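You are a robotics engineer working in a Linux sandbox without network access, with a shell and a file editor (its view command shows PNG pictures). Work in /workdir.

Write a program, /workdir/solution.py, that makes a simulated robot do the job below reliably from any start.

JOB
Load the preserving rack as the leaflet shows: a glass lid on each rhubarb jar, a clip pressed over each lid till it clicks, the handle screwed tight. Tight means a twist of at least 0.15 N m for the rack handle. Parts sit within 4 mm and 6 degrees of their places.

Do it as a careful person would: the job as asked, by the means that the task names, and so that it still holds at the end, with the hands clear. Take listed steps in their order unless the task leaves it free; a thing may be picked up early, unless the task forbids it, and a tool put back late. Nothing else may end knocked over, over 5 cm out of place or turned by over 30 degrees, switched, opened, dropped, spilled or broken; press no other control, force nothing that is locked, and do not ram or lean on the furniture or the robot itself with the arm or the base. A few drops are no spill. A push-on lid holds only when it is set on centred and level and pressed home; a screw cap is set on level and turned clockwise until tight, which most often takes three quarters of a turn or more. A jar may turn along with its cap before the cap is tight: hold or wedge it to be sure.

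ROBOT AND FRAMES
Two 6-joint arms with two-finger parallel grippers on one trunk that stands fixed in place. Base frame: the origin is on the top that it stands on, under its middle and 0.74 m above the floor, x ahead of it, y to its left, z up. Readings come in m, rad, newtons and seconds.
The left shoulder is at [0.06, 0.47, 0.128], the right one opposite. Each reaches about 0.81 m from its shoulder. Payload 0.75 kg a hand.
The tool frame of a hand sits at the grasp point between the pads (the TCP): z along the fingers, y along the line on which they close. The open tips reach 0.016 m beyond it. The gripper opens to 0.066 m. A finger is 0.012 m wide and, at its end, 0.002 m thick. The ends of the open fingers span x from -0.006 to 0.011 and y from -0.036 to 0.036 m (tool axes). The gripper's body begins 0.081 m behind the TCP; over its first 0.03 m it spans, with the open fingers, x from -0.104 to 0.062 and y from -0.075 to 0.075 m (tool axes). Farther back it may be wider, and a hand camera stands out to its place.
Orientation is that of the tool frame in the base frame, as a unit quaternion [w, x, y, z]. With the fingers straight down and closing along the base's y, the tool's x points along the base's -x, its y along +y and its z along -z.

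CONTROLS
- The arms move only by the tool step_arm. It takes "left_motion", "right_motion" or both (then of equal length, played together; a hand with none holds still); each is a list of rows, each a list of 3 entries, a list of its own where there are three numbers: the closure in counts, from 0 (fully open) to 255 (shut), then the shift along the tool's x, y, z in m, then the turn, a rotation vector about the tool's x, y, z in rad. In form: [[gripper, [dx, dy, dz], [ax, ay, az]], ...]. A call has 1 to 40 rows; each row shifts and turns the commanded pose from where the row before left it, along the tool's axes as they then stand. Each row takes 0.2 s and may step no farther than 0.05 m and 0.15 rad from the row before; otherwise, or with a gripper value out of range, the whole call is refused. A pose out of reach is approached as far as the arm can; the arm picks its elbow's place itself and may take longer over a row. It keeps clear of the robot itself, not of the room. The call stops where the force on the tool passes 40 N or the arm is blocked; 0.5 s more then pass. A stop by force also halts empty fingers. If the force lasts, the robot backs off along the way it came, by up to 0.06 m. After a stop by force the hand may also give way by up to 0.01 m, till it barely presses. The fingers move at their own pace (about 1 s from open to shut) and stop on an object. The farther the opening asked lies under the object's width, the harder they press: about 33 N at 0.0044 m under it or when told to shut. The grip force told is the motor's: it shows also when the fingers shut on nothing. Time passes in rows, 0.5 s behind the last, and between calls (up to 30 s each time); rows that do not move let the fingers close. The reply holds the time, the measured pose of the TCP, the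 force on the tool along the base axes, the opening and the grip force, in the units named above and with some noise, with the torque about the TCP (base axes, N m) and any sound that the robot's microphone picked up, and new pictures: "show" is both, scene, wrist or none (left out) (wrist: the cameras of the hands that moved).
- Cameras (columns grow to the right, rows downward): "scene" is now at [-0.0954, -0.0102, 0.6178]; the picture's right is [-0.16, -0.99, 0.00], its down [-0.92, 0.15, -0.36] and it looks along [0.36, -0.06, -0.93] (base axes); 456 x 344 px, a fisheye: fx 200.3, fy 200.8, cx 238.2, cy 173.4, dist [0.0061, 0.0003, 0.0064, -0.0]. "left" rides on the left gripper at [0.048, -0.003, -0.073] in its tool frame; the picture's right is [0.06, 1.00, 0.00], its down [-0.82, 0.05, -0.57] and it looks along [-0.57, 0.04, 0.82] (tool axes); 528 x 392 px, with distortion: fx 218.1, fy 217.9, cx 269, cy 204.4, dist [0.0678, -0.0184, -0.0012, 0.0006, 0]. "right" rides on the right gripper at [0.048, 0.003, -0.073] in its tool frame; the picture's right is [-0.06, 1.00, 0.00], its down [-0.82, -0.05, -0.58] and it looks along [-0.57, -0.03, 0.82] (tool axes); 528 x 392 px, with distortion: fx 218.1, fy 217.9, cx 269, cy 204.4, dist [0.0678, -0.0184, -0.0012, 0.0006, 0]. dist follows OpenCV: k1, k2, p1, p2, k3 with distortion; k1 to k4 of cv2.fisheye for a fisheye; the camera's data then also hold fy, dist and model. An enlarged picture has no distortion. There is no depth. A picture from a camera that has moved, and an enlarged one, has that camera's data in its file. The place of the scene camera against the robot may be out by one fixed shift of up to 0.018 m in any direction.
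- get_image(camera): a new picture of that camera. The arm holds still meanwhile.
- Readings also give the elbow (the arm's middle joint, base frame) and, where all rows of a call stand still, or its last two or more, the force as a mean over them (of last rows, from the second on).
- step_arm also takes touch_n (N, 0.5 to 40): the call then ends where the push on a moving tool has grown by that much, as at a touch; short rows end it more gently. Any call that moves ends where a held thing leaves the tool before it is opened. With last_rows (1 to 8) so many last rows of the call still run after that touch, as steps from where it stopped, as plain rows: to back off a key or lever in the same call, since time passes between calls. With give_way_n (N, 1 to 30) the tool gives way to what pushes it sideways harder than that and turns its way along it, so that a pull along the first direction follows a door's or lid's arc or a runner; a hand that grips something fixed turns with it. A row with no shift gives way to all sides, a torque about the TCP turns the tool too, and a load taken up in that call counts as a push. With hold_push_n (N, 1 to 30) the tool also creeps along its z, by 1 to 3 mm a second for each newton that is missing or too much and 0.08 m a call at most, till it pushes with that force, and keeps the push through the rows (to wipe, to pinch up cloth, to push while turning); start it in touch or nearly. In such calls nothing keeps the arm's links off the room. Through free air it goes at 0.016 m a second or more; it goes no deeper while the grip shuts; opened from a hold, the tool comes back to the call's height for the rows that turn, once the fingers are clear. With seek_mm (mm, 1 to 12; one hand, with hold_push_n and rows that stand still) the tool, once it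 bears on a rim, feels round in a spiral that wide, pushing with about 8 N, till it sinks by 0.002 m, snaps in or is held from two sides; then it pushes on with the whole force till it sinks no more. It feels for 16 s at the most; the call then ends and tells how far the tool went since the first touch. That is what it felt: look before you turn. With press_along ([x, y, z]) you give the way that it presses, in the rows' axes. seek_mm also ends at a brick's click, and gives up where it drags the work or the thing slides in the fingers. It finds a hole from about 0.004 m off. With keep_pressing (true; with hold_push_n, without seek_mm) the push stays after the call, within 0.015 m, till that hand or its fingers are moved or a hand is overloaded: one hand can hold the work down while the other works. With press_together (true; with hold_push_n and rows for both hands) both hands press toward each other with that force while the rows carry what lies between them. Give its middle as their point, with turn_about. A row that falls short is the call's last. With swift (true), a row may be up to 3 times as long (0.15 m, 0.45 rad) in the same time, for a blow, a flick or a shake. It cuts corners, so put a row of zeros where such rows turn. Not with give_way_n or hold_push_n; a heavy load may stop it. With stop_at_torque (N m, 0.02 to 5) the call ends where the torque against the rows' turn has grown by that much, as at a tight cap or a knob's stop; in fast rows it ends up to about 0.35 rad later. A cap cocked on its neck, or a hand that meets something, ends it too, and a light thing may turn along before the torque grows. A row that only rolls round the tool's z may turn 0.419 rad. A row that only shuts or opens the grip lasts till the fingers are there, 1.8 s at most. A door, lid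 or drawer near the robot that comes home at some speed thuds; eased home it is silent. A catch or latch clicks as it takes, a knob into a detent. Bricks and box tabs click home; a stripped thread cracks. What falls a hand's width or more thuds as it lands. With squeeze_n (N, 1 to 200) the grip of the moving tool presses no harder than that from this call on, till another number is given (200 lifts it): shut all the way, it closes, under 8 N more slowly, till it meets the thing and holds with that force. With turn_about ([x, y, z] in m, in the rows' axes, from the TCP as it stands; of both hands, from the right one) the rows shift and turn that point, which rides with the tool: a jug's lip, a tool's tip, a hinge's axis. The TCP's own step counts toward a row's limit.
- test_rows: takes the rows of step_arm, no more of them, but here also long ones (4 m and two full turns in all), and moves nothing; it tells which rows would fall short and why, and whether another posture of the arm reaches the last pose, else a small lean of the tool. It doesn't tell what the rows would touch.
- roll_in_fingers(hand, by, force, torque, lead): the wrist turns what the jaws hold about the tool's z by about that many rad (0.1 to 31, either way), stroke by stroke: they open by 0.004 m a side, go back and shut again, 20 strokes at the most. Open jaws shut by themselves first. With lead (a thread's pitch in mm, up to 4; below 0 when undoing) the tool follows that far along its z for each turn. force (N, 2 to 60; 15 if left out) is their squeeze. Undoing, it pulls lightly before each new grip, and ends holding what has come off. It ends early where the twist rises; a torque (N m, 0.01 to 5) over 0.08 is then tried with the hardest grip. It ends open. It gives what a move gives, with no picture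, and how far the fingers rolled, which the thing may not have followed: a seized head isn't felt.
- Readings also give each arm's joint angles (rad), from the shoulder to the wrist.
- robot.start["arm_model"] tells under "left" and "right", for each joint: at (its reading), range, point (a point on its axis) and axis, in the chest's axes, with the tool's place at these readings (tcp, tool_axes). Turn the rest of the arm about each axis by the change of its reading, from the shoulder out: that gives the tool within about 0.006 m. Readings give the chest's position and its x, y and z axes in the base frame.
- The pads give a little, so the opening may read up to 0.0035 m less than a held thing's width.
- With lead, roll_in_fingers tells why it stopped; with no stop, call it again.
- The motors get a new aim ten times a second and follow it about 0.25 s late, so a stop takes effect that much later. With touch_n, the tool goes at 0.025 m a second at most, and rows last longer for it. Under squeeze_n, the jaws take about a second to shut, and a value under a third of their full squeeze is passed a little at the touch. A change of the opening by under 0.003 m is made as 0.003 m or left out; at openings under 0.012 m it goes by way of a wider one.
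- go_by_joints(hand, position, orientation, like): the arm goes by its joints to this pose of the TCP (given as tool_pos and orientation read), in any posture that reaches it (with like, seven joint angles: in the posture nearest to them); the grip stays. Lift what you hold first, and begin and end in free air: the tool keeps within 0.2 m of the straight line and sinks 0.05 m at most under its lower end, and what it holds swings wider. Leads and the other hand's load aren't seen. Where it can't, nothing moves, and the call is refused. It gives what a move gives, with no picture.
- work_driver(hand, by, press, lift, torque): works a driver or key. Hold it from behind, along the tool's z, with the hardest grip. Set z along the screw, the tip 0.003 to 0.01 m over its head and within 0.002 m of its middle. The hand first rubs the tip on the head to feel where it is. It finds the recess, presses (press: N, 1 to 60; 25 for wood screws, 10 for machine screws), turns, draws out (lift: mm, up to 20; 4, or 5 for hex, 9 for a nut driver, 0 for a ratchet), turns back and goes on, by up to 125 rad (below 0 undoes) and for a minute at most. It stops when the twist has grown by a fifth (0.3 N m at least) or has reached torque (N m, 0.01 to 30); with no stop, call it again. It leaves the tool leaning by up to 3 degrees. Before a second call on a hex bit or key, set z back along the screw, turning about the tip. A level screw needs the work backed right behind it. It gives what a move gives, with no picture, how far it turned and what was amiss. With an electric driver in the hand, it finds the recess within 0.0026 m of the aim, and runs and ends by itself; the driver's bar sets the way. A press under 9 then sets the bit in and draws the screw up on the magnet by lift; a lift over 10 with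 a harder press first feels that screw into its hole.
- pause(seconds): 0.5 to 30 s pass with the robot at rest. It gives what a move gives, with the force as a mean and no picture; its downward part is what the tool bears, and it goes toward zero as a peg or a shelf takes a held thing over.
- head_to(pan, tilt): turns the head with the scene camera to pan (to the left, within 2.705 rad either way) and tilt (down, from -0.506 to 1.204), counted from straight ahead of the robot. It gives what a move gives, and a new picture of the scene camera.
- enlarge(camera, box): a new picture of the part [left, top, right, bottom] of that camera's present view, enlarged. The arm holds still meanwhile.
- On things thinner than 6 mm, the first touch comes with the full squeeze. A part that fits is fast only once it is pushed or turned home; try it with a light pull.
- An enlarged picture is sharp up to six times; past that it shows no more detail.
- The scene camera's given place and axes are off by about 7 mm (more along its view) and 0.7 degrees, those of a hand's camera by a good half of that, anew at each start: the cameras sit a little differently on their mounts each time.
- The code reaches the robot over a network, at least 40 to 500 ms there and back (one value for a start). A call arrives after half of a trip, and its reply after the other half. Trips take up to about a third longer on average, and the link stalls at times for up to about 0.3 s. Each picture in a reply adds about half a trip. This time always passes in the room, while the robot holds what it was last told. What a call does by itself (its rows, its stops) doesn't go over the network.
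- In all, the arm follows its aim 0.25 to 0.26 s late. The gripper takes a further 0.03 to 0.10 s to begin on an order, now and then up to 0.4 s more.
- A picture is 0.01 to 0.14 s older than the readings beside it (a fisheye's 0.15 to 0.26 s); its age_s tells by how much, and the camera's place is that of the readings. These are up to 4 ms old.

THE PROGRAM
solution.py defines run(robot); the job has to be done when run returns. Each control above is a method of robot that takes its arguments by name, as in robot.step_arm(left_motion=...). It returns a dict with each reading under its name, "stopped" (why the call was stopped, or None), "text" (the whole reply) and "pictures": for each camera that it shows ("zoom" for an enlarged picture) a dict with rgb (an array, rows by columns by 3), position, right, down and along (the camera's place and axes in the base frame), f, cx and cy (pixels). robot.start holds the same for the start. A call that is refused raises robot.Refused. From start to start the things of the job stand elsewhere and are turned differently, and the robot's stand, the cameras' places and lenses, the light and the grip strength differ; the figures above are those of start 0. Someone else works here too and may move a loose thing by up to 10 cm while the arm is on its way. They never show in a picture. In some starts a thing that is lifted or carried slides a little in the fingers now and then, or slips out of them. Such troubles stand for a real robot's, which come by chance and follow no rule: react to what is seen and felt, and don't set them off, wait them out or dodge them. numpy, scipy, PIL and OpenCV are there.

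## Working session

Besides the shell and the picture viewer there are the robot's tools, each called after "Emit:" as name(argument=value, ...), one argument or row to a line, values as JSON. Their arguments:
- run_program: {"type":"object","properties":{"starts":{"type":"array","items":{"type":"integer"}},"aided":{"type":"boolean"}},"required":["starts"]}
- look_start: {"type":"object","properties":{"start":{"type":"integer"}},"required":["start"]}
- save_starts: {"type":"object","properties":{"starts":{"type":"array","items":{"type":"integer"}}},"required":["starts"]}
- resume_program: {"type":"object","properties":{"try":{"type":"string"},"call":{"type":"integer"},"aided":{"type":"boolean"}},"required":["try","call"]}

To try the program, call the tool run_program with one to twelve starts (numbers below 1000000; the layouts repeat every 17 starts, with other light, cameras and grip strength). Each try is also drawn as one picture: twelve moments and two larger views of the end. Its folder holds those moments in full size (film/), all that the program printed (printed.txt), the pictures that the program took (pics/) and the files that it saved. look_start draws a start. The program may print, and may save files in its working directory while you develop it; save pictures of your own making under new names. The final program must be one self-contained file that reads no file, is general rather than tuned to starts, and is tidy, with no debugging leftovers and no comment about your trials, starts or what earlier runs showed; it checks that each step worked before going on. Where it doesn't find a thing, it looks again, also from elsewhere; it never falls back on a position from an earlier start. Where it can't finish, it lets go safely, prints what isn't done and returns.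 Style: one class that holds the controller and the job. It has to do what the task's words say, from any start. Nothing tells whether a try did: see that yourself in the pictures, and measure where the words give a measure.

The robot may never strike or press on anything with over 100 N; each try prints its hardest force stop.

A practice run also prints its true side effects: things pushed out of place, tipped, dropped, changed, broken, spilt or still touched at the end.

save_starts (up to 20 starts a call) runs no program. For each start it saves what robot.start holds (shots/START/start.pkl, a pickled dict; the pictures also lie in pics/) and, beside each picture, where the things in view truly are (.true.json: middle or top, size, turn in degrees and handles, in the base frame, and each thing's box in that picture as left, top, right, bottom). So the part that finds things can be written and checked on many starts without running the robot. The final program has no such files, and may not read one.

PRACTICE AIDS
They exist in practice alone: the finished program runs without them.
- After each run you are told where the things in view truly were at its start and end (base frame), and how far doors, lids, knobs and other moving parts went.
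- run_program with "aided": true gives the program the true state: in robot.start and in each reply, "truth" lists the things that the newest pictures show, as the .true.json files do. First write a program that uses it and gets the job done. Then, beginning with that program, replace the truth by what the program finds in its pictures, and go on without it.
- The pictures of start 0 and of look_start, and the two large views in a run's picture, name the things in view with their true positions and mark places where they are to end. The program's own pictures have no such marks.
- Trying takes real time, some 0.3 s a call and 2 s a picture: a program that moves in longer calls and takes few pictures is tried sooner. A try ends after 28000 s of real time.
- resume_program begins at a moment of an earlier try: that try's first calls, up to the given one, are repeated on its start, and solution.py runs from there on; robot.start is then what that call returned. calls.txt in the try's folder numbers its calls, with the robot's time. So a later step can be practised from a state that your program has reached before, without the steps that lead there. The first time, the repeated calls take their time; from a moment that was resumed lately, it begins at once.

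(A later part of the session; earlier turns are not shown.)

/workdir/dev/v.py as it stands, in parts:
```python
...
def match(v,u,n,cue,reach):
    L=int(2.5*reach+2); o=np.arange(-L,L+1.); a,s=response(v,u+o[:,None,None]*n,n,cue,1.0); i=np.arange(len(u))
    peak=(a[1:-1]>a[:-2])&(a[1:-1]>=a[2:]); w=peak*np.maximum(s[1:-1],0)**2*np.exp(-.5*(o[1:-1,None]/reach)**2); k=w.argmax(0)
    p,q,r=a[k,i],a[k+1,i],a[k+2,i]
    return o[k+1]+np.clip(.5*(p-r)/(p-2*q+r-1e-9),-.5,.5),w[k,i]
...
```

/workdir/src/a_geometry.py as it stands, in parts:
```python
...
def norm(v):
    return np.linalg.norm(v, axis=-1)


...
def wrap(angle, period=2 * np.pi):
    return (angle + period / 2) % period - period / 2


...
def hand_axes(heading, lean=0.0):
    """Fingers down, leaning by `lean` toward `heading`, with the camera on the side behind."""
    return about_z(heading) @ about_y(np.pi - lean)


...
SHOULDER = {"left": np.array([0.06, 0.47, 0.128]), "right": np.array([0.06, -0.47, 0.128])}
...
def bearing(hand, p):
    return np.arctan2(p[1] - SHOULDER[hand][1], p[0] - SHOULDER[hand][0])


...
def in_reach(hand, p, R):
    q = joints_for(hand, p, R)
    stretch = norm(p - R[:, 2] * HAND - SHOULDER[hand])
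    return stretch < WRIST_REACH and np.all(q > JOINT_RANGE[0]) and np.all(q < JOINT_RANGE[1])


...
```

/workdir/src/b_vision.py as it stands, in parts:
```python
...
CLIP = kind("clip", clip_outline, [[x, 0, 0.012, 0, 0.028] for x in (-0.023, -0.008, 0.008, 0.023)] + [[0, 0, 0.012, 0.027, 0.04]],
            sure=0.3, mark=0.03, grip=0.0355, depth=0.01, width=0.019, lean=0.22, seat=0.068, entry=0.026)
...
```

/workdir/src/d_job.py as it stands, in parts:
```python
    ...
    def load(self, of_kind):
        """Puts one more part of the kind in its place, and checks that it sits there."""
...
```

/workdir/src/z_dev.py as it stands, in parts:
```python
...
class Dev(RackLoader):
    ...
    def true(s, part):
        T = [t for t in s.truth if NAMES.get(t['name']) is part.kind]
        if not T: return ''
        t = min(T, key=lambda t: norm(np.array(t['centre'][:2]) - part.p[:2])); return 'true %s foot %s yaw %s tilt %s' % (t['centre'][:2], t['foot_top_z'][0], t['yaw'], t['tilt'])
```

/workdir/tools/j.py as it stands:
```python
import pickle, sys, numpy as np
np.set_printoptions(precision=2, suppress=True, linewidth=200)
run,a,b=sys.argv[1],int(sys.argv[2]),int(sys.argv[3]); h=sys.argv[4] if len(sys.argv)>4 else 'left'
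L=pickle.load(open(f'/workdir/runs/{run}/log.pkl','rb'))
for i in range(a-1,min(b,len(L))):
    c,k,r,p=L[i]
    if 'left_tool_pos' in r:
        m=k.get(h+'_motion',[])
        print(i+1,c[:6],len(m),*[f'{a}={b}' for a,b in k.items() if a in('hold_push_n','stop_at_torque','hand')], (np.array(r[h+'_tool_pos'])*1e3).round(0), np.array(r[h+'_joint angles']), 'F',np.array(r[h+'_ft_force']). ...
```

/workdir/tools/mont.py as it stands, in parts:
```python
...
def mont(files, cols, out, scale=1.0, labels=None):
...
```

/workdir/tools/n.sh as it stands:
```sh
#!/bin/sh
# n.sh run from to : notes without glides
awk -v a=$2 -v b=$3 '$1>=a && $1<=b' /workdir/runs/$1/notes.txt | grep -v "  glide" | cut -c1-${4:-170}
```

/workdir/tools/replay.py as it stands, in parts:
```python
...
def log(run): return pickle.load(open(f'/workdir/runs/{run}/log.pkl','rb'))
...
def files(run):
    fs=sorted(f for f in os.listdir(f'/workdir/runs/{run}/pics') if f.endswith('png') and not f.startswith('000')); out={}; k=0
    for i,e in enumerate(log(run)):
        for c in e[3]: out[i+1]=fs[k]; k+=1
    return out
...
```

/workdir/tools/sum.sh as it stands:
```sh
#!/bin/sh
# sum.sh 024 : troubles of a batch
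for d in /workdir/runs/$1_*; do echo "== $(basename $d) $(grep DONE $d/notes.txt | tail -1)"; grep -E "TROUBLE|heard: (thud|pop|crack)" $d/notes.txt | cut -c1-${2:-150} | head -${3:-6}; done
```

```bash
cd /workdir; cat > tools/layouts.py <<'E'
import sys,json,glob,pickle,numpy as np; sys.path.insert(0,'/workdir/tools')
import replay as r, solution as S
def layouts():
    rows={}
    for f in sorted(glob.glob('/workdir/runs/02[0-9]*/log.pkl')):
        run=f.split('/')[3]; st=int(run.split('start')[1])
        if run.startswith(('021','022')): continue
        for e in r.log(run)[28:44]:
            T=e[2].get('truth') or []
            if len(T)>len(rows.get(st%17,(0,[]))[1]): rows[st%17]=(st,T)
    for f in glob.glob('/workdir/shots/*/pics/000_scene.true.json'):
        st=int(f.split('/')[3]); T=json.load(open(f)); T=T if isinstance(T,list) else T.get('things',T)
        if st%17 not in rows: rows[st%17]=(st,T)
    return dict(sorted(rows.items()))
E
python3 - <<'E'
import sys; sys.path.insert(0,'/workdir/tools')
from layouts import *
def lean(p,heading,reach):
    S.WRIST_REACH=reach
    for l in range(0,91):
        R=S.hand_axes(heading,np.radians(l)); g=p+S.UP*S.CLIP.grip-R[:,2]*S.CLIP.depth
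        if S.in_reach('left',g,R) and S.in_reach('left',g+.025*S.UP,R): return l
    return 99
for k,(st,T) in layouts().items():
    C=sorted([t for t in T if t['name']=='spring clip'],key=lambda t:-np.hypot(t['centre'][0]-.06,t['centre'][1]-.47))
    s='%2d(%2d)'%(k,st)
    for t in C[:3]:
        p=np.r_[t['centre'][:2],.009]; b=S.bearing('left',p); h=b+S.wrap(np.radians(t['yaw'])+np.pi/2-b,np.pi)
        s+=' | d%.0f off%3.0f lean %2d %2d free %2d %2d'%(np.hypot(*(p[:2]-[.06,.47]))*1e3,np.degrees(h-b),lean(p,h,.583),lean(p,h,.598),lean(p,b,.583),lean(p,b,.598))
    print(s)
E
grep -n -E "TROUBLE|grip clip|TEXT" runs/024_start49/notes.txt | tail -40 | cut -c1-220
```

```text
 0(17) | d742 off-23 lean 60 52 free 52 46 | d687 off-34 lean 43 37 free 34 30 | d634 off-30 lean 23 18 free 19 15
 2(19) | d720 off-19 lean 48 42 free 44 39 | d664 off-30 lean 32 27 free 27 23 | d608 off-26 lean 14  9 free 13  9
 3(37) | d717 off-30 lean 53 46 free 43 38 | d666 off-42 lean 40 34 free 28 24 | d618 off-39 lean 20 14 free 15 11
 4(38) | d728 off-30 lean 59 51 free 47 42 | d678 off-42 lean 46 38 free 31 27 | d628 off-39 lean 23 18 free 18 14
 5( 5) | d730 off-23 lean 53 47 free 47 42 | d674 off-34 lean 38 32 free 30 26 | d621 off-30 lean 18 14 free 16 12
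 6(40) | d700 off-26 lean 44 38 free 38 33 | d647 off-38 lean 30 24 free 23 19 | d596 off-34 lean 11  6 free  9  5
 7(24) | d721 off-27 lean 53 46 free 44 40 | d668 off-39 lean 38 32 free 29 24 | d617 off-35 lean 18 13 free 15 11
 8(25) | d737 off-25 lean 58 51 free 50 45 | d683 off-36 lean 43 37 free 33 29 | d631 off-32 lean 22 17 free 19 15
 9( 9) | d711 off-25 lean 47 41 free 41 37 | d658 off-37 lean 33 28 free 26 22 | d606 off-33 lean 14  9 free 12  8
10(44) | d722 off-27 lean 53 47 free 45 40 | d670 off-39 lean 39 33 free 29 25 | d619 off-35 lean 19 14 free 15 11
11(45) | d743 off-25 lean 62 54 free 52 47 | d690 off-37 lean 46 40 free 35 30 | d638 off-33 lean 25 20 free 20 16
12(12) | d729 off-22 lean 53 47 free 47 42 | d674 off-33 lean 38 32 free 30 26 | d621 off-29 lean 18 13 free 16 12
13(47) | d698 off-26 lean 43 37 free 37 33 | d645 off-38 lean 29 23 free 22 18 | d593 off-34 lean 10  5 free  9  5
14(31) | d725 off-23 lean 52 46 free 46 41 | d671 off-35 lean 37 31 free 29 25 | d617 off-31 lean 17 13 free 15 11
15(32) | d740 off-33 lean 73 60 free 51 46 | d692 off-45 lean 58 48 free 35 31 | d645 off-42 lean 31 25 free 22 18
16(16) | d707 off-26 lean 46 41 free 40 35 | d654 off-38 lean 32 27 free 25 21 | d603 off-34 lean 14  9 free 11  7
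447:384 grip clip 0.0188 19.0
466:409 grip clip 0.0188 0.0
496:436 TEXT heard: snap
516:459 grip clip 0.0188 37.0
535:484 grip clip 0.0188 0.0
560:506 TEXT heard: snap
576:525 grip clip 0.0 73.0
577:525 TROUBLE the fingers missed the clip ['load', 'take', 'bring_near', 'pick', 'shut_on']
624:576 grip clip 0.0 2.0
625:576 TROUBLE the fingers missed the clip ['load', 'take', 'bring_near', 'pick', 'shut_on']
650:606 TROUBLE the clip is not where it was ['load', 'take', 'bring_near', 'pick', 'reach_for', 'locate']
687:648 grip clip 0.0 5.0
688:648 TROUBLE the fingers missed the clip ['load', 'take', 'bring_near', 'pick', 'shut_on']
```

```bash
cd /workdir; tools/n.sh 024_start49 512 530 200; grep -h "out of reach" runs/02*/notes.txt | head -8 | cut -c1-250; python3 - <<'E'
import sys,glob; sys.path.insert(0,'/workdir/tools')
from layouts import *
from scipy.spatial.transform import Rotation
import pickle
st=pickle.load(open('/workdir/shots/0/start.pkl','rb'))
print([ (j['at'],j['range']) for j in st['arm_model']['left']['joints']] if isinstance(st['arm_model']['left'],dict) and 'joints' in st['arm_model']['left'] else st['arm_model']['left'])
for f in sorted(glob.glob('/workdir/runs/02[34]*/log.pkl')):
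    run=f.split('/')[3]; m=0
    for e in r.log(run):
        if 'left_tool_pos' in e[2]:
            w,x,y,z=e[2]['left_orientation']; R=Rotation.from_quat([x,y,z,w]).as_matrix(); m=max(m,np.linalg.norm(np.array(e[2]['left_tool_pos'])-R[:,2]*S.HAND-S.SHOULDER['left']))
    print(run,round(m,4),end='; ')
E
```

```text
512 locate rack shift [1.4 0.3 0. ] turn [0.2 0.3 0.3] q 0.42 skew [-1.6  0.2 -0. ]
512 locate rack shift [1.4 0.3 0. ] turn [0.2 0.3 0.3] q 0.42 skew [-1.6  0.2 -0. ]
512 locate clip shift [0.6 1.8 0.2] turn [-1.  -0.7 -1.2] q 0.51 skew [-1.5  0.  -0. ]
513 inspect clip [0.6 1.8 0.2] [0.6 1.8 0.2] [ 1.3 -1.5] 0.51 true [0.413, 0.087] foot 0.068 yaw 54.0 tilt 0
514 DONE clip 2 t 702
516 locate clip shift [5.4 8.9 0.2] turn [ 0.6 -0.8 -4.2] q 0.46 skew [-1.5  0.  -0. ]
519 locate clip shift [-1.3  0.2 -2.8] turn [ 0.4 -0.8 -1.3] q 0.37 skew [-1.9  0.4 -0. ]
525 grip clip 0.0 73.0
525 TROUBLE the fingers missed the clip ['load', 'take', 'bring_near', 'pick', 'shut_on']
11 TEXT left hand out of reach, approached as far as the arm can: row 2 (row 2: joint 5 at its end (1 is at the shoulder); short by 0.004 m and 0.0 rad)
14 TEXT left hand out of reach, approached as far as the arm can: row 2 (row 2: joint 5 at its end (1 is at the shoulder); short by 0.004 m and 0.0 rad)
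424 TEXT left hand out of reach, approached as far as the arm can: row 1 (row 1: the arm can't take that pose from this posture; short by 0.0 m and 0.052 rad)
546 TEXT left hand out of reach, approached as far as the arm can: row 1 (row 1: the arm can't take that pose from this posture; short by 0.0 m and 0.052 rad)
464 TEXT left hand out of reach, approached as far as the arm can: row 1 (row 1: the arm can't take that pose from this posture; short by 0.0 m and 0.052 rad)
856 TEXT left hand out of reach, approached as far as the arm can: row 12 (row 12: joint 6 at its end (1 is at the shoulder); short by 0.005 m and 0.035 rad)
857 TEXT left hand out of reach, approached as far as the arm can: row 10 (row 10: joint 6 at its end (1 is at the shoulder); short by 0.007 m and 0.017 rad)
858 TEXT left hand out of reach, approached as far as the arm can: row 5 (row 5: the arm is stretched; short by 0.028 m and 0.087 rad)
{'at': [0.64577, -0.1117, 0.0, 1.43274, 0.00052, 1.82841, 0.64385], 'range': [[-3.05433, 3.05433], [-1.81514, 1.22173], [0.0, 0.0], [0.03491, 3.10669], [-3.05433, 3.05433], [-1.8326, 2.19911], [-3.05433, 3.05433]], 'point': [[0.06, 0.47, -0.048], [0.06, 0.47, 0.0], [0.06, 0.47, 0.0], [0.0806, 0.4545, 0.3048], [0.2353, 0.3379, 0.3542], [0.3127, 0.2796, 0.379], [0.312, 0.28, 0.2742]], 'axis': [[0.0, 0.0, -1.0], [0.6018, 0.7987, 0.0], [0.0, 0.0, 0.0], [0.6018, 0.7987, 0.0], [-0.7739, 0.5831, -0.2472], [0.6019, 0.7986, -0.0006], [0.0065, -0.0042, 1.0]], 'slides': [False, False, False, False, False, False, False], 'tcp': [0.3115, 0.2804, 0.1792], 'tool_axes': [[-1.0, 0.0013, 0.0057], [0.0013, 1.0, 0.0042], [-0.0057, 0.0042, -1.0]]}
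023_start34 0.5945; 023_start37 0.6056; 023_start38 0.6057; 023_start39 0.6059; 023_start40 0.6051; 024_start43 0.6049; 024_start44 0.5857; 024_start45 0.5939; 024_start46 0.6021; 024_start47 0.5879; 024_start49 0.6061; 024_start51 0.5941; 024_start54 0.6034; 024_start55 0.5956; 024_start56 0.6049; 
```

```bash
cd /workdir; awk '$1>=514 && $1<=527' runs/024_start49/notes.txt | cut -c1-200; python3 tools/j.py 024_start49 515 525 | cut -c1-220; python3 - <<'E'
import sys; sys.path.insert(0,'tools')
import replay as r
L=r.log('024_start49'); last=None
for i in range(512,530):
    for t in L[i][2].get('truth') or []:
        if t['name']=='spring clip' and t['centre'][0]>.65: print(i+1,t['centre'],t['yaw'],t['tilt'])
E
cat tools/mont.py
```

```text
514 DONE clip 2 t 702
515   glide l [252.2 339.  -75.1] err [ 0.6 -3.5  1.1] trim [ 5.7 -3.7  8.7 -7.4 -3.4 14. ] F [-19.   -1.7   0.4]
516 locate clip shift [5.4 8.9 0.2] turn [ 0.6 -0.8 -4.2] q 0.46 skew [-1.5  0.  -0. ]
518   glide l [ 23.5  -6.6 -31.8] err [ 0.2  2.2 -2.2] trim [ 3.3 -3.5  0.3 -0.9  5.1 -1.2] F [-21.7  -4.2   2.8]
519 locate clip shift [-1.3  0.2 -2.8] turn [ 0.4 -0.8 -1.3] q 0.37 skew [-1.9  0.4 -0. ]
522   glide l [ 1.8 -5.4 -5.4] err [-0.9  1.   0.5] trim [ 0.4 -2.4 -2.9  3.  -0.3 -6.5] F [-21.7  -3.1   4.1]
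523   glide l [  8.7 -10.6  -4.4] err [-0.   0.8  1.2] trim [-1.7 -4.9  4.   3.4 -6.6 -2.6] F [-21.   -1.    3.9]
524   glide l [ 0.  -0.8 -1.2] err [0.4 0.3 0.3] trim [-1.4 -3.4  3.2  1.9 -3.4 -3.3] F [-9.6 -0.6  4.6]
525 grip clip 0.0 73.0
525 TROUBLE the fingers missed the clip ['load', 'take', 'bring_near', 'pick', 'shut_on']
527   glide l [-25.   34.9  13.5] err [-1.6 -0.5 -0.1] trim [ -0.5   3.2 -12.    4.2  -0.7  -7.4] F [22.6  2.6 -6.3]
515 step_a 21 [702. 380.  86.] [-0.07  0.84  0.    0.98  0.92  1.   -1.44] F [-19.  -2.   0.] o 66 t 707 
518 step_a 5 [725. 372.  52.] [-0.1   1.04  0.    0.86  1.27  1.04 -1.76] F [-22.  -4.   3.] o 66 t 710 
521 step_a 1 [724. 373.  53.] [-0.1   1.04  0.    0.86  1.28  1.05 -1.76] F [-18.  -2.   3.] o 36 t 711 
522 step_a 3 [725. 368.  48.] [-0.11  1.09  0.    0.83  1.38  1.09 -1.84] F [-22.  -3.   4.] o 36 t 712 
523 step_a 3 [732. 357.  45.] [-0.09  1.13  0.    0.77  1.37  1.08 -1.81] F [-21.  -1.   4.] o 36 t 714 
524 step_a 2 [732. 356.  44.] [-0.09  1.13  0.    0.76  1.37  1.08 -1.81] F [-10.  -1.   5.] o 36 t 715 
525 step_a 1 [732. 356.  42.] [-0.09  1.13  0.    0.77  1.37  1.07 -1.82] F [4. 0. 2.] o 0 t 716 
513 [0.781, 0.302, 0.029] 44.0 0
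513 [0.741, 0.349, 0.029] 35.0 0
514 [0.781, 0.302, 0.029] 44.0 0
514 [0.741, 0.349, 0.029] 35.0 0
515 [0.781, 0.302, 0.029] 44.0 0
515 [0.741, 0.349, 0.029] 35.0 0
516 [0.781, 0.302, 0.029] 44.0 0
516 [0.741, 0.349, 0.029] 35.0 0
517 [0.781, 0.302, 0.029] 44.0 0
517 [0.741, 0.349, 0.029] 35.0 0
518 [0.781, 0.302, 0.029] 44.0 0
518 [0.741, 0.349, 0.029] 35.0 0
519 [0.781, 0.302, 0.029] 44.0 0
519 [0.741, 0.349, 0.029] 35.0 0
520 [0.781, 0.302, 0.029] 44.0 0
520 [0.741, 0.349, 0.029] 35.0 0
521 [0.781, 0.302, 0.029] 44.0 0
521 [0.741, 0.349, 0.029] 35.0 0
522 [0.781, 0.302, 0.029] 44.0 0
522 [0.741, 0.349, 0.029] 35.0 0
523 [0.781, 0.302, 0.029] 44.0 0
523 [0.745, 0.342, 0.029] 30.0 0
524 [0.781, 0.302, 0.029] 44.0 0
524 [0.746, 0.341, 0.029] 30.0 0
525 [0.781, 0.302, 0.029] 44.0 0
525 [0.748, 0.341, 0.029] 28.0 0
526 [0.781, 0.302, 0.029] 44.0 0
526 [0.748, 0.34, 0.029] 29.0 0
527 [0.781, 0.302, 0.029] 44.0 0
527 [0.748, 0.34, 0.029] 29.0 0
528 [0.781, 0.302, 0.029] 44.0 0
528 [0.748, 0.34, 0.029] 29.0 0
529 [0.781, 0.302, 0.029] 44.0 0
529 [0.748, 0.34, 0.029] 29.0 0
530 [0.781, 0.302, 0.029] 44.0 0
530 [0.748, 0.34, 0.029] 29.0 0
import sys, cv2, numpy as np
def mont(files, cols, out, scale=1.0, labels=None):
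    ims=[]
    for i,f in enumerate(files):
        im=cv2.imread(f) if isinstance(f,str) else f
        if scale!=1: im=cv2.resize(im,None,fx=scale,fy=scale,interpolation=cv2.INTER_CUBIC if scale>1 else cv2.INTER_AREA)
        im=im.copy()
        t=labels[i] if labels else (f[-28:] if isinstance(f,str) else str(i))
        cv2.putText(im,t,(3,12),cv2.FONT_HERSHEY_SIMPLEX,0.4,(0,255,255),1)
        ims.append(im)
    h=max(i.shape[0] for i in ims); w=max(i.shape[1] for i in ims)
    rows=(len(ims)+cols-1)//cols
    M=np.zeros((rows*h,cols*w,3),np.uint8)
    for k,i in enumerate(ims):
        M[k//cols*h:k//cols*h+i.shape[0],k%cols*w:k%cols*w+i.shape[1]]=i
    cv2.imwrite(out,M)
if __name__=='__main__':
    mont(sys.argv[4:],int(sys.argv[2]),sys.argv[1],float(sys.argv[3]))
```

```bash
cd /workdir; grep -n TROUBLE runs/024_start45/notes.txt | cut -c1-200; cat > tools/tr.py <<'E'
import sys; sys.path.insert(0,'/workdir/tools')
import replay as r
run,a,b,name=sys.argv[1],int(sys.argv[2]),int(sys.argv[3]),sys.argv[4]
L=r.log(run); seen=set()
for i in range(max(a-1,0),min(b,len(L))):
    for t in L[i][2].get('truth') or []:
        k=(t['name'],tuple(t['centre']),t['yaw'],t['tilt'])
        if name in t['name'] and k not in seen: seen.add(k); print(i+1,*k)
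E
N=$(grep TROUBLE runs/024_start45/notes.txt | head -1 | cut -d' ' -f1); awk -v n=$N '$1>=n-14 && $1<=n+3' runs/024_start45/notes.txt | cut -c1-200; python3 tools/j.py 024_start45 $((N-6)) $N | cut -c1-200;  python3 tools/tr.py 024_start45 $((N-8)) $((N+3)) clip
```

```text
635:588 TROUBLE the clip slipped out of the fingers ['load', 'take', 'bring_near', 'pick', 'shift', 'glide', 'glide', 'play']
674:640 TROUBLE the clip is not where it was ['load', 'take', 'pick', 'reach_for', 'locate']
699:667 TROUBLE no clip is in sight ['load', 'take']
724:694 TROUBLE no clip is in sight ['load', 'take']
575 locate rack shift [-0.2 -0.1 -0.3] turn [ 0.1 -0.1 -0.1] q 0.45 skew [-1.7 -0.5 -0. ]
575 locate rack shift [-0.2 -0.1 -0.3] turn [ 0.1 -0.1 -0.1] q 0.45 skew [-1.7 -0.5 -0. ]
575 locate clip shift [-0.8 -0.3  0.3] turn [-0.3  0.5 -0.8] q 0.46 skew [-1.8 -0.5 -0. ]
576 inspect clip [-0.8 -0.3  0.3] [-0.8 -0.3  0.3] [ 0.6 -0.8] 0.46 true [0.363, 0.194] foot 0.068 yaw 38.0 tilt 0
577 DONE clip 3 t 828
578   glide l [312.6 185.  -75.4] err [ 0.4 -1.3 -0. ] trim [ 1.3 -2.   0.2  2.8  1.6 -7.7] F [-15.8   1.    1.6]
579 locate clip shift [ 10.4 -10.   -3.3] turn [ 0.5 -0.1 -0.6] q 0.60 skew [-1.8 -0.5 -0. ]
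581   glide l [ 40.8 -20.2 -27.8] err [-0.4  1.4  1.3] trim [-3.7  0.7  0.6 -4.3 -5.   1.5] F [-16.9   3.4   4.3]
582 locate clip shift [-3.3  3.1  0.4] turn [-0.3 -0.4 -3.5] q 0.48 skew [-2.1 -0.5 -0. ]
585   glide l [ 0.4 -0.  -4.5] err [ 0.9 -0.4  0.5] trim [-1.8 -0.3  4.7 -8.5 -0.7  7.3] F [-15.6   2.1   3.7]
586   glide l [ 9.3 -5.8 -5.5] err [-0.1 -1.5 -0.9] trim [-0.4 -2.6  4.9 -2.3 -2.4  3.2] F [-19.2   2.8   4.8]
587 grip clip 0.0187 67.0
588 STOPPED stopped in row 4 (left hand): the held thing left the tool; the commanded pose is now the measured one
588 TROUBLE the clip slipped out of the fingers ['load', 'take', 'bring_near', 'pick', 'shift', 'glide', 'glide', 'play']
590   glide l [-34.8  22.8  17.2] err [ 0.9  1.4 17.7] trim [ -4.1  23.5  -3.   16.8  -4.  -12.3] F [20.1 -1.9 -5.1]
584 step_a 1 [750. 266.  54.] [ 0.14  0.99  0.    0.92  1.25  0.59 -1.53] F [-16.   3.   4.] o 36 t 836 
585 step_a 3 [751. 266.  50.] [ 0.12  1.03  0.    0.88  1.32  0.65 -1.62] F [-16.   2.   4.] o 36 t 838 
586 step_a 3 [758. 256.  44.] [ 0.14  1.09  0.    0.79  1.29  0.65 -1.57] F [-19.   3.   5.] o 36 t 839 
587 step_a 1 [758. 256.  44.] [ 0.14  1.09  0.    0.79  1.28  0.65 -1.57] F [-18.   4.   4.] o 19 t 840 
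588 step_a 4 [757. 255.  58.] [ 0.14  1.07  0.    0.78  1.25  0.67 -1.52] F [ 8. -2. -0.] o 0 t 843 stopped in row 4 (left hand): 
580 spring clip (0.772, 0.257, 0.029) 48.0 0
580 spring clip (0.363, 0.194, 0.088) 38.0 0
580 spring clip (0.347, 0.069, 0.088) 37.0 0
580 spring clip (0.291, 0.139, 0.088) 40.0 0
586 spring clip (0.777, 0.251, 0.029) 44.0 1
587 spring clip (0.776, 0.249, 0.03) 45.0 1
588 spring clip (0.77, 0.243, 0.029) 52.0 0
```

```bash
cd /workdir; grep -n TROUBLE runs/024_start43/notes.txt | cut -c1-200; N=$(grep "TROUBLE the clip" runs/024_start43/notes.txt | head -1 | cut -d' ' -f1); awk -v n=$N '$1>=n-30 && $1<=n+1' runs/024_start43/notes.txt | cut -c1-170;  python3 tools/tr.py 024_start43 $((N-30)) $((N+3)) clip
```

```text
192:166 TROUBLE the jar is not where it was ['load', 'take', 'bring_near', 'pick', 'reach_for', 'locate']
480:416 TROUBLE the clip is not where it was ['load', 'take', 'pick', 'reach_for', 'locate']
654:596 TROUBLE no clip is in sight ['load', 'take']
679:623 TROUBLE no clip is in sight ['load', 'take']
704:650 TROUBLE no clip is in sight ['load', 'take']
729:677 TROUBLE no clip is in sight ['load', 'take']
386   glide l [ 0.1 -3.   6.3] err [ 1.8 -0.4  0.1] trim [ 1.7 -6.4  3.   1.6 -6.6  1.2] F [ 4.9 -6.4 -1.4]
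388 locate rack shift [-0.   0.3 -0.3] turn [-0.  -0.1 -0.1] q 0.52 skew [ 3.2 -1.4 -0. ]
388 locate rack shift [-0.   0.3 -0.3] turn [-0.  -0.1 -0.1] q 0.52 skew [ 3.2 -1.4 -0. ]
388 locate clip shift [0.3 0.  0.9] turn [-0.1  0.7 -2.7] q 0.53 skew [ 3.2 -1.3 -0. ]
389 inspect clip [0.3 0.  0.9] [0.3 0.  0.9] [ 0.7 -2.9] 0.53 true [0.267, 0.12] foot 0.068 yaw 45.0 tilt 0
390 DONE clip 1 t 555
391   glide l [322.4 299.5 -47.5] err [-0.9  5.3  0.6] trim [ -7.7  11.1 -23.6  -0.2   9.8  -8.5] F [-19.8   1.8  -3.9]
392 locate clip shift [11.   0.4 -1.9] turn [-0.3  0.3  3.4] q 0.56 skew [ 3.2 -1.3 -0. ]
394   glide l [ 17.9  -6.9 -41.8] err [-0.4 -3.9 -3.5] trim [ -0.9  -0.9 -11.   -2.1  -2.5  -0.2] F [-9.4  1.8  0.4]
395 locate clip shift [ 0.5 -0.8  0.3] turn [-0.2  0.3  0. ] q 0.57 skew [ 3.4 -1.5 -0. ]
398   glide l [ 1.2  3.5 -1.2] err [ 0.6 -0.1 -0.7] trim [ -1.2 -10.2   4.6  -0.9 -13.7  -0.5] F [-19.5   1.6  -0.1]
399   glide l [  2.3  -1.6 -11.8] err [1.4 1.3 3.2] trim [-2.3 -2.3 -0.8 -3.3 -3.3 -2. ] F [ 2.5 -0.2  4.3]
400   glide l [-1.5 -1.3 -3.3] err [1.  1.  1.2] trim [ -2.3   4.4 -11.7   3.    7.5  -3.6] F [22.3 -2.5  1. ]
401   glide l [-1.  -1.  -0.1] err [ 0.1 -0.4  0. ] trim [ -1.3   9.1 -21.    2.7  16.8  -3. ] F [21.1 -3.1  0.3]
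402 grip clip 0.0189 16.0
403   glide l [ 0.  0. 16.] err [-0.4 -0.5 -0.2] trim [ -0.7   4.5 -12.3   2.7   6.7  -0.8] F [ 0.9  0.2 -6.8]
404 held clip shift [-0.9 -0.1  0.7] turn [ 0.1  1.7 -0.2] q 0.48 skew [ 3.5 -1.7 -0. ]
406   glide l [ -49.6 -184.8    4. ] err [ 3.8 -0.5  0.4] trim [ 1.6 -7.6  7.6 -1.9 -1.6  4.5] F [12.5 -5.8 -3.6]
407 held clip shift [ 0.3 -0.2  0.4] turn [-0.1  0.9  0.3] q 0.48 skew [ 3.5 -1.7 -0. ]
409   glide l [ 0.  0. -8.] err [ 1.8 -0.  -2.4] trim [-0.1  1.3 -8.   0.6  1.4 -1.4] F [-0.7  0.8  4.1]
410   glide l [-1.8  0.  -0.1] err [ 2.4 -0.2 -0. ] trim [-0.1  1.3 -8.   0.6  1.4 -1.4] F [10.4 -6.4 -1.5]
411   glide l [-2.4  0.2 -2.5] err [ 2.5 -0.4  2.8] trim [-0.1  1.3 -8.   0.6  1.4 -1.4] F [ 8.3 -3.1 -0.7]
411 lowered 9.8
413   glide l [-14.   -0.2  42.8] err [ 1.6 -0.2 -0.8] trim [-0.6 -4.5 -1.6  3.3  1.  -5. ] F [10.8 -4.4 -1.4]
415   glide l [15.2  0.  14.1] err [ 1.2 -0.7  1.1] trim [ 2.7  1.3 -4.6 -3.2  4.4  1.1] F [-15.7   8.5  -3.6]
416 locate clip shift [ 26.2 -21.3  -4.1] turn [-0.  -0.1  2.8] q 0.14 skew [ 3.5 -1.7 -0. ]
416 TROUBLE the clip is not where it was ['load', 'take', 'pick', 'reach_for', 'locate']
417   glide r [-1.2 -1.1 -0.7] err [ 0.5 -0.1  0.7] trim [-0.2 -2.2  2.6  1.1 -0.5 -2.1] F [10.8  0.3  6.2]
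386 spring clip (0.74, 0.261, 0.029) 48.0 0
386 spring clip (0.697, 0.306, 0.029) 39.0 0
386 spring clip (0.654, 0.351, 0.029) 46.0 0
386 spring clip (0.267, 0.12, 0.088) 45.0 0
401 spring clip (0.653, 0.35, 0.029) 46.0 0
402 spring clip (0.651, 0.349, 0.029) 45.0 0
403 spring clip (0.651, 0.348, 0.045) 45.0 0
406 spring clip (0.522, 0.205, 0.051) 56.0 2
409 spring clip (0.523, 0.204, 0.04) 56.0 2
410 spring clip (0.524, 0.204, 0.041) 56.0 2
412 spring clip (0.564, 0.174, 0.029) 55.0 178
413 spring clip (0.563, 0.174, 0.029) 55.0 180
```

```bash
cd /workdir; python3 - <<'E'
import sys; sys.path.insert(0,'tools')
import replay as r, mont
F=r.files('024_start43'); L=r.log('024_start43')
print(L[411][2]['text'][-300:]); print(L[412][2]['text'][-200:])
F2=r.files('024_start45')
ks=[k for k in F2 if k>588 and L and 'left' in F2[k]][:8]; print(ks)
mont.mont(['runs/024_start43/pics/'+F[k] for k in (407,416)]+['runs/024_start45/pics/'+F2[k] for k in (582,)]+['runs/024_start45/v640_locate_clip.jpg'][:0]+['runs/024_start45/pics/'+F2[640]],2,'view/a.png')
E
python3 tools/tr.py 024_start45 588 660 clip;  awk '$1>=588 && $1<=641' runs/024_start45/notes.txt | grep -v "glide r\|found" | cut -c1-150
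```

```text
t_joint angles: [0.01, -0.234, 0.0, 1.784, -0.01, 1.529, 0.007]
right_elbow: [0.0492, -0.4699, 0.4341]
left joints allow a turn about the tool's z of: [2.967, -3.142]
chest position: [0.0, -0.0001, 0.1279]
chest axes: [[1.0, 0.0, 0.0], [0.0, 1.0, 0.0], [0.0, 0.0, 1.0]]
head pan, tilt: [0.302, 1.052]
1]
left joints allow a turn about the tool's z of: [2.967, -2.967]
chest position: [0.0, -0.0001, 0.1279]
chest axes: [[1.0, 0.0, 0.0], [0.0, 1.0, 0.0], [0.0, 0.0, 1.0]]
head pan, tilt: [0.302, 1.052]
[608, 609, 611, 613, 616, 628, 631, 640]
588 spring clip (0.77, 0.243, 0.029) 52.0 0
588 spring clip (0.363, 0.194, 0.088) 38.0 0
588 spring clip (0.347, 0.069, 0.088) 37.0 0
588 spring clip (0.291, 0.139, 0.088) 40.0 0
627 spring clip (0.769, 0.243, 0.038) 52.0 1
629 spring clip (0.769, 0.243, 0.039) 52.0 1
630 spring clip (0.642, 0.269, 0.037) 69.0 2
633 spring clip (0.715, 0.263, 0.073) 53.0 4
634 spring clip (0.746, 0.241, 0.018) 53.0 90
588 STOPPED stopped in row 4 (left hand): the held thing left the tool; the commanded pose is now the measured one
588 TROUBLE the clip slipped out of the fingers ['load', 'take', 'bring_near', 'pick', 'shift', 'glide', 'glide', 'play']
590   glide l [-34.8  22.8  17.2] err [ 0.9  1.4 17.7] trim [ -4.1  23.5  -3.   16.8  -4.  -12.3] F [20.1 -1.9 -5.1]
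592   glide l [  1.3  -1.6 -13.6] err [-0.6 -1.1 -1.3] trim [ 1.  -0.7 -2.7 -4.1  1.4  4.7] F [-17.1   1.9   3.6]
595   glide l [-369.7  184.2  165.9] err [ 0.5 -0.8  0.4] trim [ 2.8 -1.9  1.4 -0.5  0.8  2.3] F [ 1.9 -0.6 -5. ]
606 survey 0.53 [363.4 135.6 -12.8] {'jar': 0, 'lid': 0, 'clip': 0, 'handle': 0}
607   glide l [ 228.2 -223.   -66.7] err [1.2 1.6 1.8] trim [-2.9 -4.3 10.1 -2.  -6.5 -2.6] F [-7.4  9.7 -4. ]
608 locate rack shift [-7.3 -2.5  9.8] turn [ 0.1  0.1 -2.4] q 0.48 skew [-2.  -0.2 -0. ]
608 locate rack shift [-7.3 -2.5  9.8] turn [ 0.1  0.1 -2.4] q 0.48 skew [-2.  -0.2 -0. ]
609 lens 0.59 [-3.7  3.6  1.9]
610   glide l [-4.  -8.5 17.8] err [-0.5  0.7 -3.1] trim [-2.5 -8.7  0.9  1.4 -5.4  0. ] F [ 3.9 -4.2 -3.1]
611 locate rack shift [ 0.8 -0.4 -0.8] turn [0.1 0.1 0.1] q 0.50 skew [-2.  -0.3 -0. ]
611 locate rack shift [ 0.8 -0.4 -0.8] turn [0.1 0.1 0.1] q 0.50 skew [-2.  -0.3 -0. ]
611 error [-6.3 -3.3  9. ]
612   glide l [ 316.8  227.5 -105.5] err [ 1.2 -0.2 -0.4] trim [-1.2 -6.4  6.   7.7 -0.9 -7.4] F [-15.9   2.8   1.9]
613 locate clip shift [14.8 -7.6 -3.3] turn [0.2 0.  0.6] q 0.53 skew [-2.  -0.4 -0. ]
615   glide l [ 42.7 -14.2 -30.3] err [-0.8 -0.3 -0.2] trim [ 1.6  3.3 -8.1 -7.4  7.4  6.8] F [-15.8   3.7   3.9]
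616 locate clip shift [0.2 0.  0.1] turn [ 0.8 -0.1 -1.3] q 0.60 skew [-2.1 -0.4 -0. ]
619   glide l [ 4.4 -1.  -3.3] err [1.  1.  0.2] trim [-2.6 -4.2  3.5  5.8 -2.9 -7.7] F [-17.3   2.    3.8]
620   glide l [ 9.6 -5.3 -6.3] err [ 1.2 -0.2  3.9] trim [-1.2 -0.9  6.3  5.4  1.5 -4. ] F [-18.    2.9   4.3]
621   glide l [-1.2  0.2 -3.9] err [ 1.4 -0.5  3.3] trim [ -0.9  -1.2  11.4  20.6   3.1 -17.9] F [15.7 -3.1  5.3]
622   glide l [-1.5  0.5 -3.4] err [-0.4  0.   3.5] trim [0.4 7.9 7.5 2.  4.4 5.1] F [16.2 -1.8  0.5]
623   glide l [ 0.4 -0.  -3.5] err [0.2 0.5 3.5] trim [  0.2  15.1   1.   13.1   9.4 -10.7] F [-8.7  1.4  8.7]
624   glide l [-0.2 -0.6 -3.6] err [ 1.1 -0.5  3.6] trim [ 2.2 17.9  5.   6.7 13.4 -0.3] F [ 4.6 -0.4  9.3]
625   glide l [-1.2  0.5 -3.6] err [ 1.4 -0.8  3.5] trim [ 3.1 17.5 13.5  8.  11.8  1. ] F [ 5.1 -0.3 10.3]
626 grip clip 0.0187 65.0
627   glide l [ 0.  0. 16.] err [-1.  -0.3 -6.7] trim [ 1.1 -3.7 -0.9 -4.5  5.2  7.3] F [ 1.   0.  -6.6]
628 held clip shift [0.  0.4 0.1] turn [ 0.1 -1.5 -0.3] q 0.42 skew [-2.6 -0.5 -0. ]
630 TEXT left hand out of reach, approached as far as the arm can: row 11 (row 11: joint 6 at its end (1 is at the shoulder); short by 0.013 m and 0.0
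630   glide l [-195.6  -90.8   14.9] err [ 70.2  69.8 -11.1] trim [-50. -50.  50. -50.  50.  50.] F [13.4 -3.3 -6.6]
631 held clip shift [-0.5 -0.2  0.9] turn [ 0.1  1.2 -0.2] q 0.42 skew [-2.6 -0.5 -0. ]
633   glide l [ 0.   0.  -2.5] err [66.7 18.2 34.1] trim [-50. -50.  50. -50.  50.  50.] F [-13.3   2.4   3.3]
633 lowered 41.5
635   glide l [-38.7  16.1  16.4] err [75.2  3.  28.2] trim [-50. -50.  50. -50. -50.  50.] F [25.8 -1.5 -3.5]
637   glide l [-74.4  -4.1 -26.8] err [-0.8 -0.9 -4.7] trim [-1.3 -5.4  2.3 -4.  -5.   0.7] F [13.9 -1.8 -5.4]
639   glide l [ 7.7 -2.2 31.6] err [-0.3  0.3 -2.3] trim [ 0.2 -1.2  2.3 -1.5  1.3 -2.5] F [-17.2   4.5  -2.4]
640 locate clip shift [ -2.   11.4 -15.2] turn [ 0.1 -0.3 -5.3] q 0.15 skew [-2.6 -0.5 -0. ]
640 TROUBLE the clip is not where it was ['load', 'take', 'pick', 'reach_for', 'locate']
```

View /workdir/view/a.png

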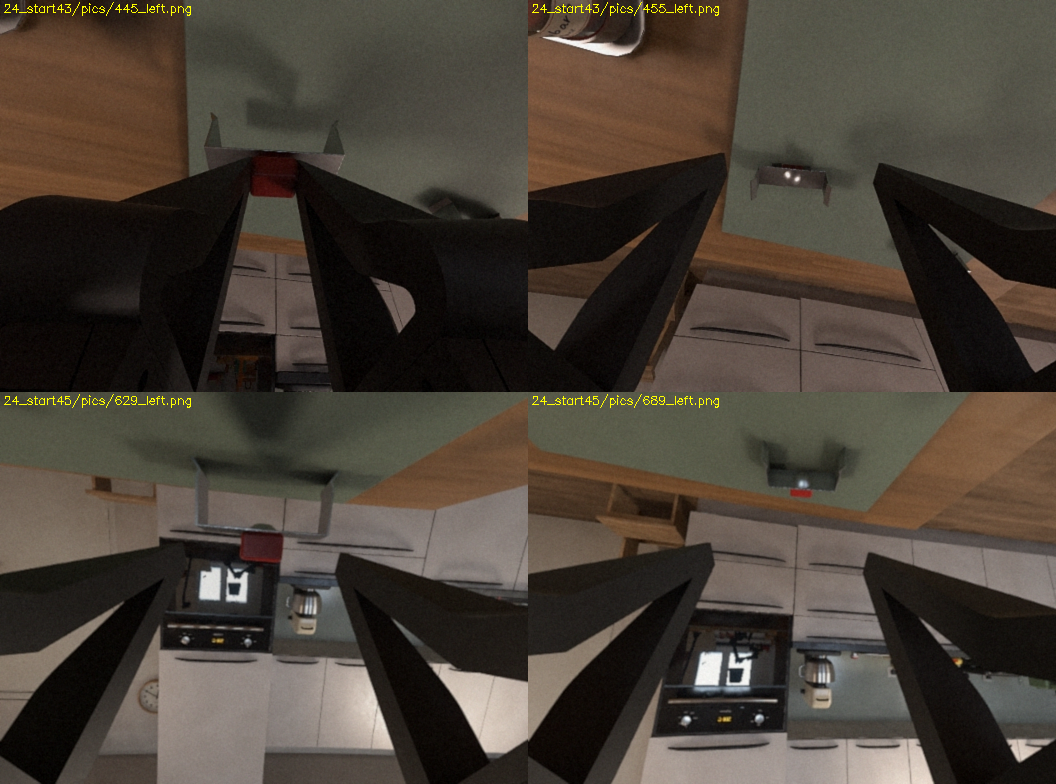

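```bash
cd /workdir; python3 - <<'E'
import sys,glob,re; sys.path.insert(0,'tools')
import replay as r, numpy as np
tot=0
for f in sorted(glob.glob('runs/0*/log.pkl')):
    run=f.split('/')[1]
    try: L=r.log(run)
    except Exception as e: continue
    if not isinstance(L,list) or not L or len(L[0])<3: continue
    grips=sum(1 for l in open(f'runs/{run}/notes.txt') if re.match(r'\d+ grip ',l)) if glob.glob(f'runs/{run}/notes.txt') else 0
    tot+=grips
    for i,e in enumerate(L):
        if isinstance(e[2],dict) and 'left the tool' in (e[2].get('stopped') or ''):
            A=next((x[2].get('truth') for x in L[:i][::-1] if x[2].get('truth')),[]); B=e[2].get('truth') or []
            h='left' if 'left_motion' in e[1] else 'right'; p=np.array(L[i-1][2].get(h+'_tool_pos') or next(x[2][h+'_tool_pos'] for x in L[:i][::-1] if h+'_tool_pos' in x[2]))
            a=min(A,key=lambda t:np.linalg.norm(np.array(t['centre'])-p)) if A else None
            ch=[(t['name'],t['centre'],t['tilt']) for t in B if not any(t['name']==u['name'] and np.linalg.norm(np.array(t['centre'])-u['centre'])<.004 for u in A)]
            print(run,i+1,'rows',len(e[1][h+'_motion']),e[2]['stopped'][:18],'before',a and (a['name'],a['centre']),'tool now',np.round(e[2][h+'_tool_pos'],3),'after',ch)
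print(tot)
E
tools/sum.sh 02 2>/dev/null | head -0
```

```text
015_start28 153 rows 21 stopped in row 10  before ('glass lid', [0.551, 0.205, 0.032]) tool now [0.5 0.1 0.1] after [('glass lid', [0.488, 0.166, 0.01], 4)]
022_start3 218 rows 23 stopped in row 8 ( before ('glass lid', [0.523, 0.231, 0.034]) tool now [0.4 0.2 0.1] after [('glass lid', [0.468, 0.212, 0.017], 28)]
023_start39 845 rows 31 stopped in row 3 ( before ('rack handle', [0.388, 0.019, 0.086]) tool now [0.4 0.  0.1] after []
023_start40 755 rows 27 stopped in row 2 ( before ('rack handle', [0.326, 0.105, 0.086]) tool now [0.4 0.1 0.1] after []
023_start40 806 rows 33 stopped in row 3 ( before ('rack handle', [0.346, 0.07, 0.086]) tool now [0.3 0.  0.1] after []
024_start45 588 rows 4 stopped in row 4 ( before ('spring clip', [0.776, 0.249, 0.03]) tool now [0.8 0.3 0.1] after [('spring clip', [0.77, 0.243, 0.029], 0)]
496
```

```bash
cd /workdir; python3 tools/tr.py 024_start43 412 700 clip | awk '!/0\.088\)/' | cut -c1-80 | head -40; grep -E "survey|TROUBLE|DONE|found clip" runs/024_start43/notes.txt | awk '$1>400' | cut -c1-150
```

```text
412 spring clip (0.74, 0.261, 0.029) 48.0 0
412 spring clip (0.697, 0.306, 0.029) 39.0 0
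412 spring clip (0.564, 0.174, 0.029) 55.0 178
413 spring clip (0.563, 0.174, 0.029) 55.0 180
455 spring clip (0.699, 0.305, 0.029) 39.0 0
456 spring clip (0.7, 0.304, 0.029) 40.0 0
458 spring clip (0.699, 0.304, 0.029) 40.0 1
459 spring clip (0.699, 0.304, 0.029) 40.0 0
460 spring clip (0.699, 0.303, 0.029) 39.0 0
461 spring clip (0.699, 0.303, 0.039) 39.0 0
463 spring clip (0.699, 0.303, 0.04) 39.0 0
464 spring clip (0.516, 0.202, 0.052) 66.0 1
465 spring clip (0.515, 0.202, 0.052) 66.0 1
466 spring clip (0.515, 0.202, 0.051) 66.0 1
467 spring clip (0.514, 0.201, 0.045) 66.0 1
468 spring clip (0.514, 0.201, 0.042) 65.0 1
469 spring clip (0.514, 0.202, 0.041) 65.0 1
470 spring clip (0.516, 0.202, 0.039) 65.0 1
471 spring clip (0.515, 0.2, 0.035) 66.0 1
472 spring clip (0.514, 0.201, 0.032) 65.0 1
473 spring clip (0.514, 0.202, 0.029) 65.0 1
474 spring clip (0.515, 0.202, 0.029) 65.0 0
475 spring clip (0.515, 0.201, 0.029) 65.0 0
476 spring clip (0.515, 0.197, 0.029) 66.0 0
492 spring clip (0.515, 0.198, 0.029) 66.0 0
493 spring clip (0.515, 0.199, 0.045) 66.0 0
496 spring clip (0.334, 0.058, 0.13) 48.0 1
499 spring clip (0.333, 0.058, 0.134) 47.0 1
500 spring clip (0.33, 0.058, 0.131) 47.0 0
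502 spring clip (0.332, 0.059, 0.131) 47.0 0
503 spring clip (0.331, 0.058, 0.131) 47.0 0
506 spring clip (0.331, 0.057, 0.123) 47.0 0
507 spring clip (0.332, 0.058, 0.123) 47.0 1
508 spring clip (0.331, 0.059, 0.117) 47.0 0
509 spring clip (0.33, 0.059, 0.117) 47.0 0
510 spring clip (0.331, 0.057, 0.126) 47.0 1
511 spring clip (0.332, 0.059, 0.12) 47.0 1
512 spring clip (0.332, 0.058, 0.113) 47.0 1
513 spring clip (0.332, 0.059, 0.104) 47.0 1
514 spring clip (0.331, 0.06, 0.095) 47.0 1
416 TROUBLE the clip is not where it was ['load', 'take', 'pick', 'reach_for', 'locate']
429   found clip 0.59 [740.2 270.7   9.4]
429   found clip 0.58 [696.3 314.4   9.8]
429 survey 0.51 [335.1 131.   -4.9] {'jar': 0, 'lid': 0, 'clip': 1, 'handle': 0}
432   found clip 0.59 [740.2 270.7   9.4]
432   found clip 0.58 [696.3 314.4   9.8]
432 survey 0.51 [335.1 131.   -4.9] {'jar': 0, 'lid': 0, 'clip': 1, 'handle': 0}
435   found clip 0.59 [740.2 270.7   9.4]
435   found clip 0.58 [696.3 314.4   9.8]
435 survey 0.53 [330.5 129.6  -0.8] {'jar': 0, 'lid': 0, 'clip': 1, 'handle': 0}
438   found clip 0.59 [740.2 270.7   9.4]
438   found clip 0.58 [696.3 314.4   9.8]
438 survey 0.53 [330.5 129.6  -0.8] {'jar': 0, 'lid': 0, 'clip': 1, 'handle': 0}
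529 DONE clip 2 t 750
596 DONE clip 3 t 824
596 TROUBLE no clip is in sight ['load', 'take']
609 survey 0.51 [336.6 134.2  -6. ] {'jar': 0, 'lid': 0, 'clip': 1, 'handle': 0}
612 survey 0.51 [336.6 134.2  -6. ] {'jar': 0, 'lid': 0, 'clip': 1, 'handle': 0}
615 survey 0.52 [330.1 129.2  -0.9] {'jar': 0, 'lid': 0, 'clip': 1, 'handle': 0}
618 survey 0.52 [330.1 129.2  -0.9] {'jar': 0, 'lid': 0, 'clip': 1, 'handle': 0}
623 TROUBLE no clip is in sight ['load', 'take']
636 survey 0.52 [338.5 136.9  -5.8] {'jar': 0, 'lid': 0, 'clip': 1, 'handle': 0}
639 survey 0.52 [338.5 136.9  -5.8] {'jar': 0, 'lid': 0, 'clip': 1, 'handle': 0}
642 survey 0.52 [338.5 136.9  -5.8] {'jar': 0, 'lid': 0, 'clip': 1, 'handle': 0}
645 survey 0.52 [338.5 136.9  -5.8] {'jar': 0, 'lid': 0, 'clip': 1, 'handle': 0}
650 TROUBLE no clip is in sight ['load', 'take']
663 survey 0.51 [333.4 132.9  -1.5] {'jar': 0, 'lid': 0, 'clip': 1, 'handle': 0}
666 survey 0.51 [333.4 132.9  -1.5] {'jar': 0, 'lid': 0, 'clip': 1, 'handle': 0}
669 survey 0.52 [331.2 129.3  -1.7] {'jar': 0, 'lid': 0, 'clip': 1, 'handle': 0}
672 survey 0.52 [331.2 129.3  -1.7] {'jar': 0, 'lid': 0, 'clip': 1, 'handle': 0}
677 TROUBLE no clip is in sight ['load', 'take']Traceback (most recent call last):
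  File "/workdir/tools/tr.py", line 7, in <module>
    k=(t['name'],tuple(t['centre']),t['yaw'],t['tilt'])
                                    ~^^^^^^^
KeyError: 'yaw'
```

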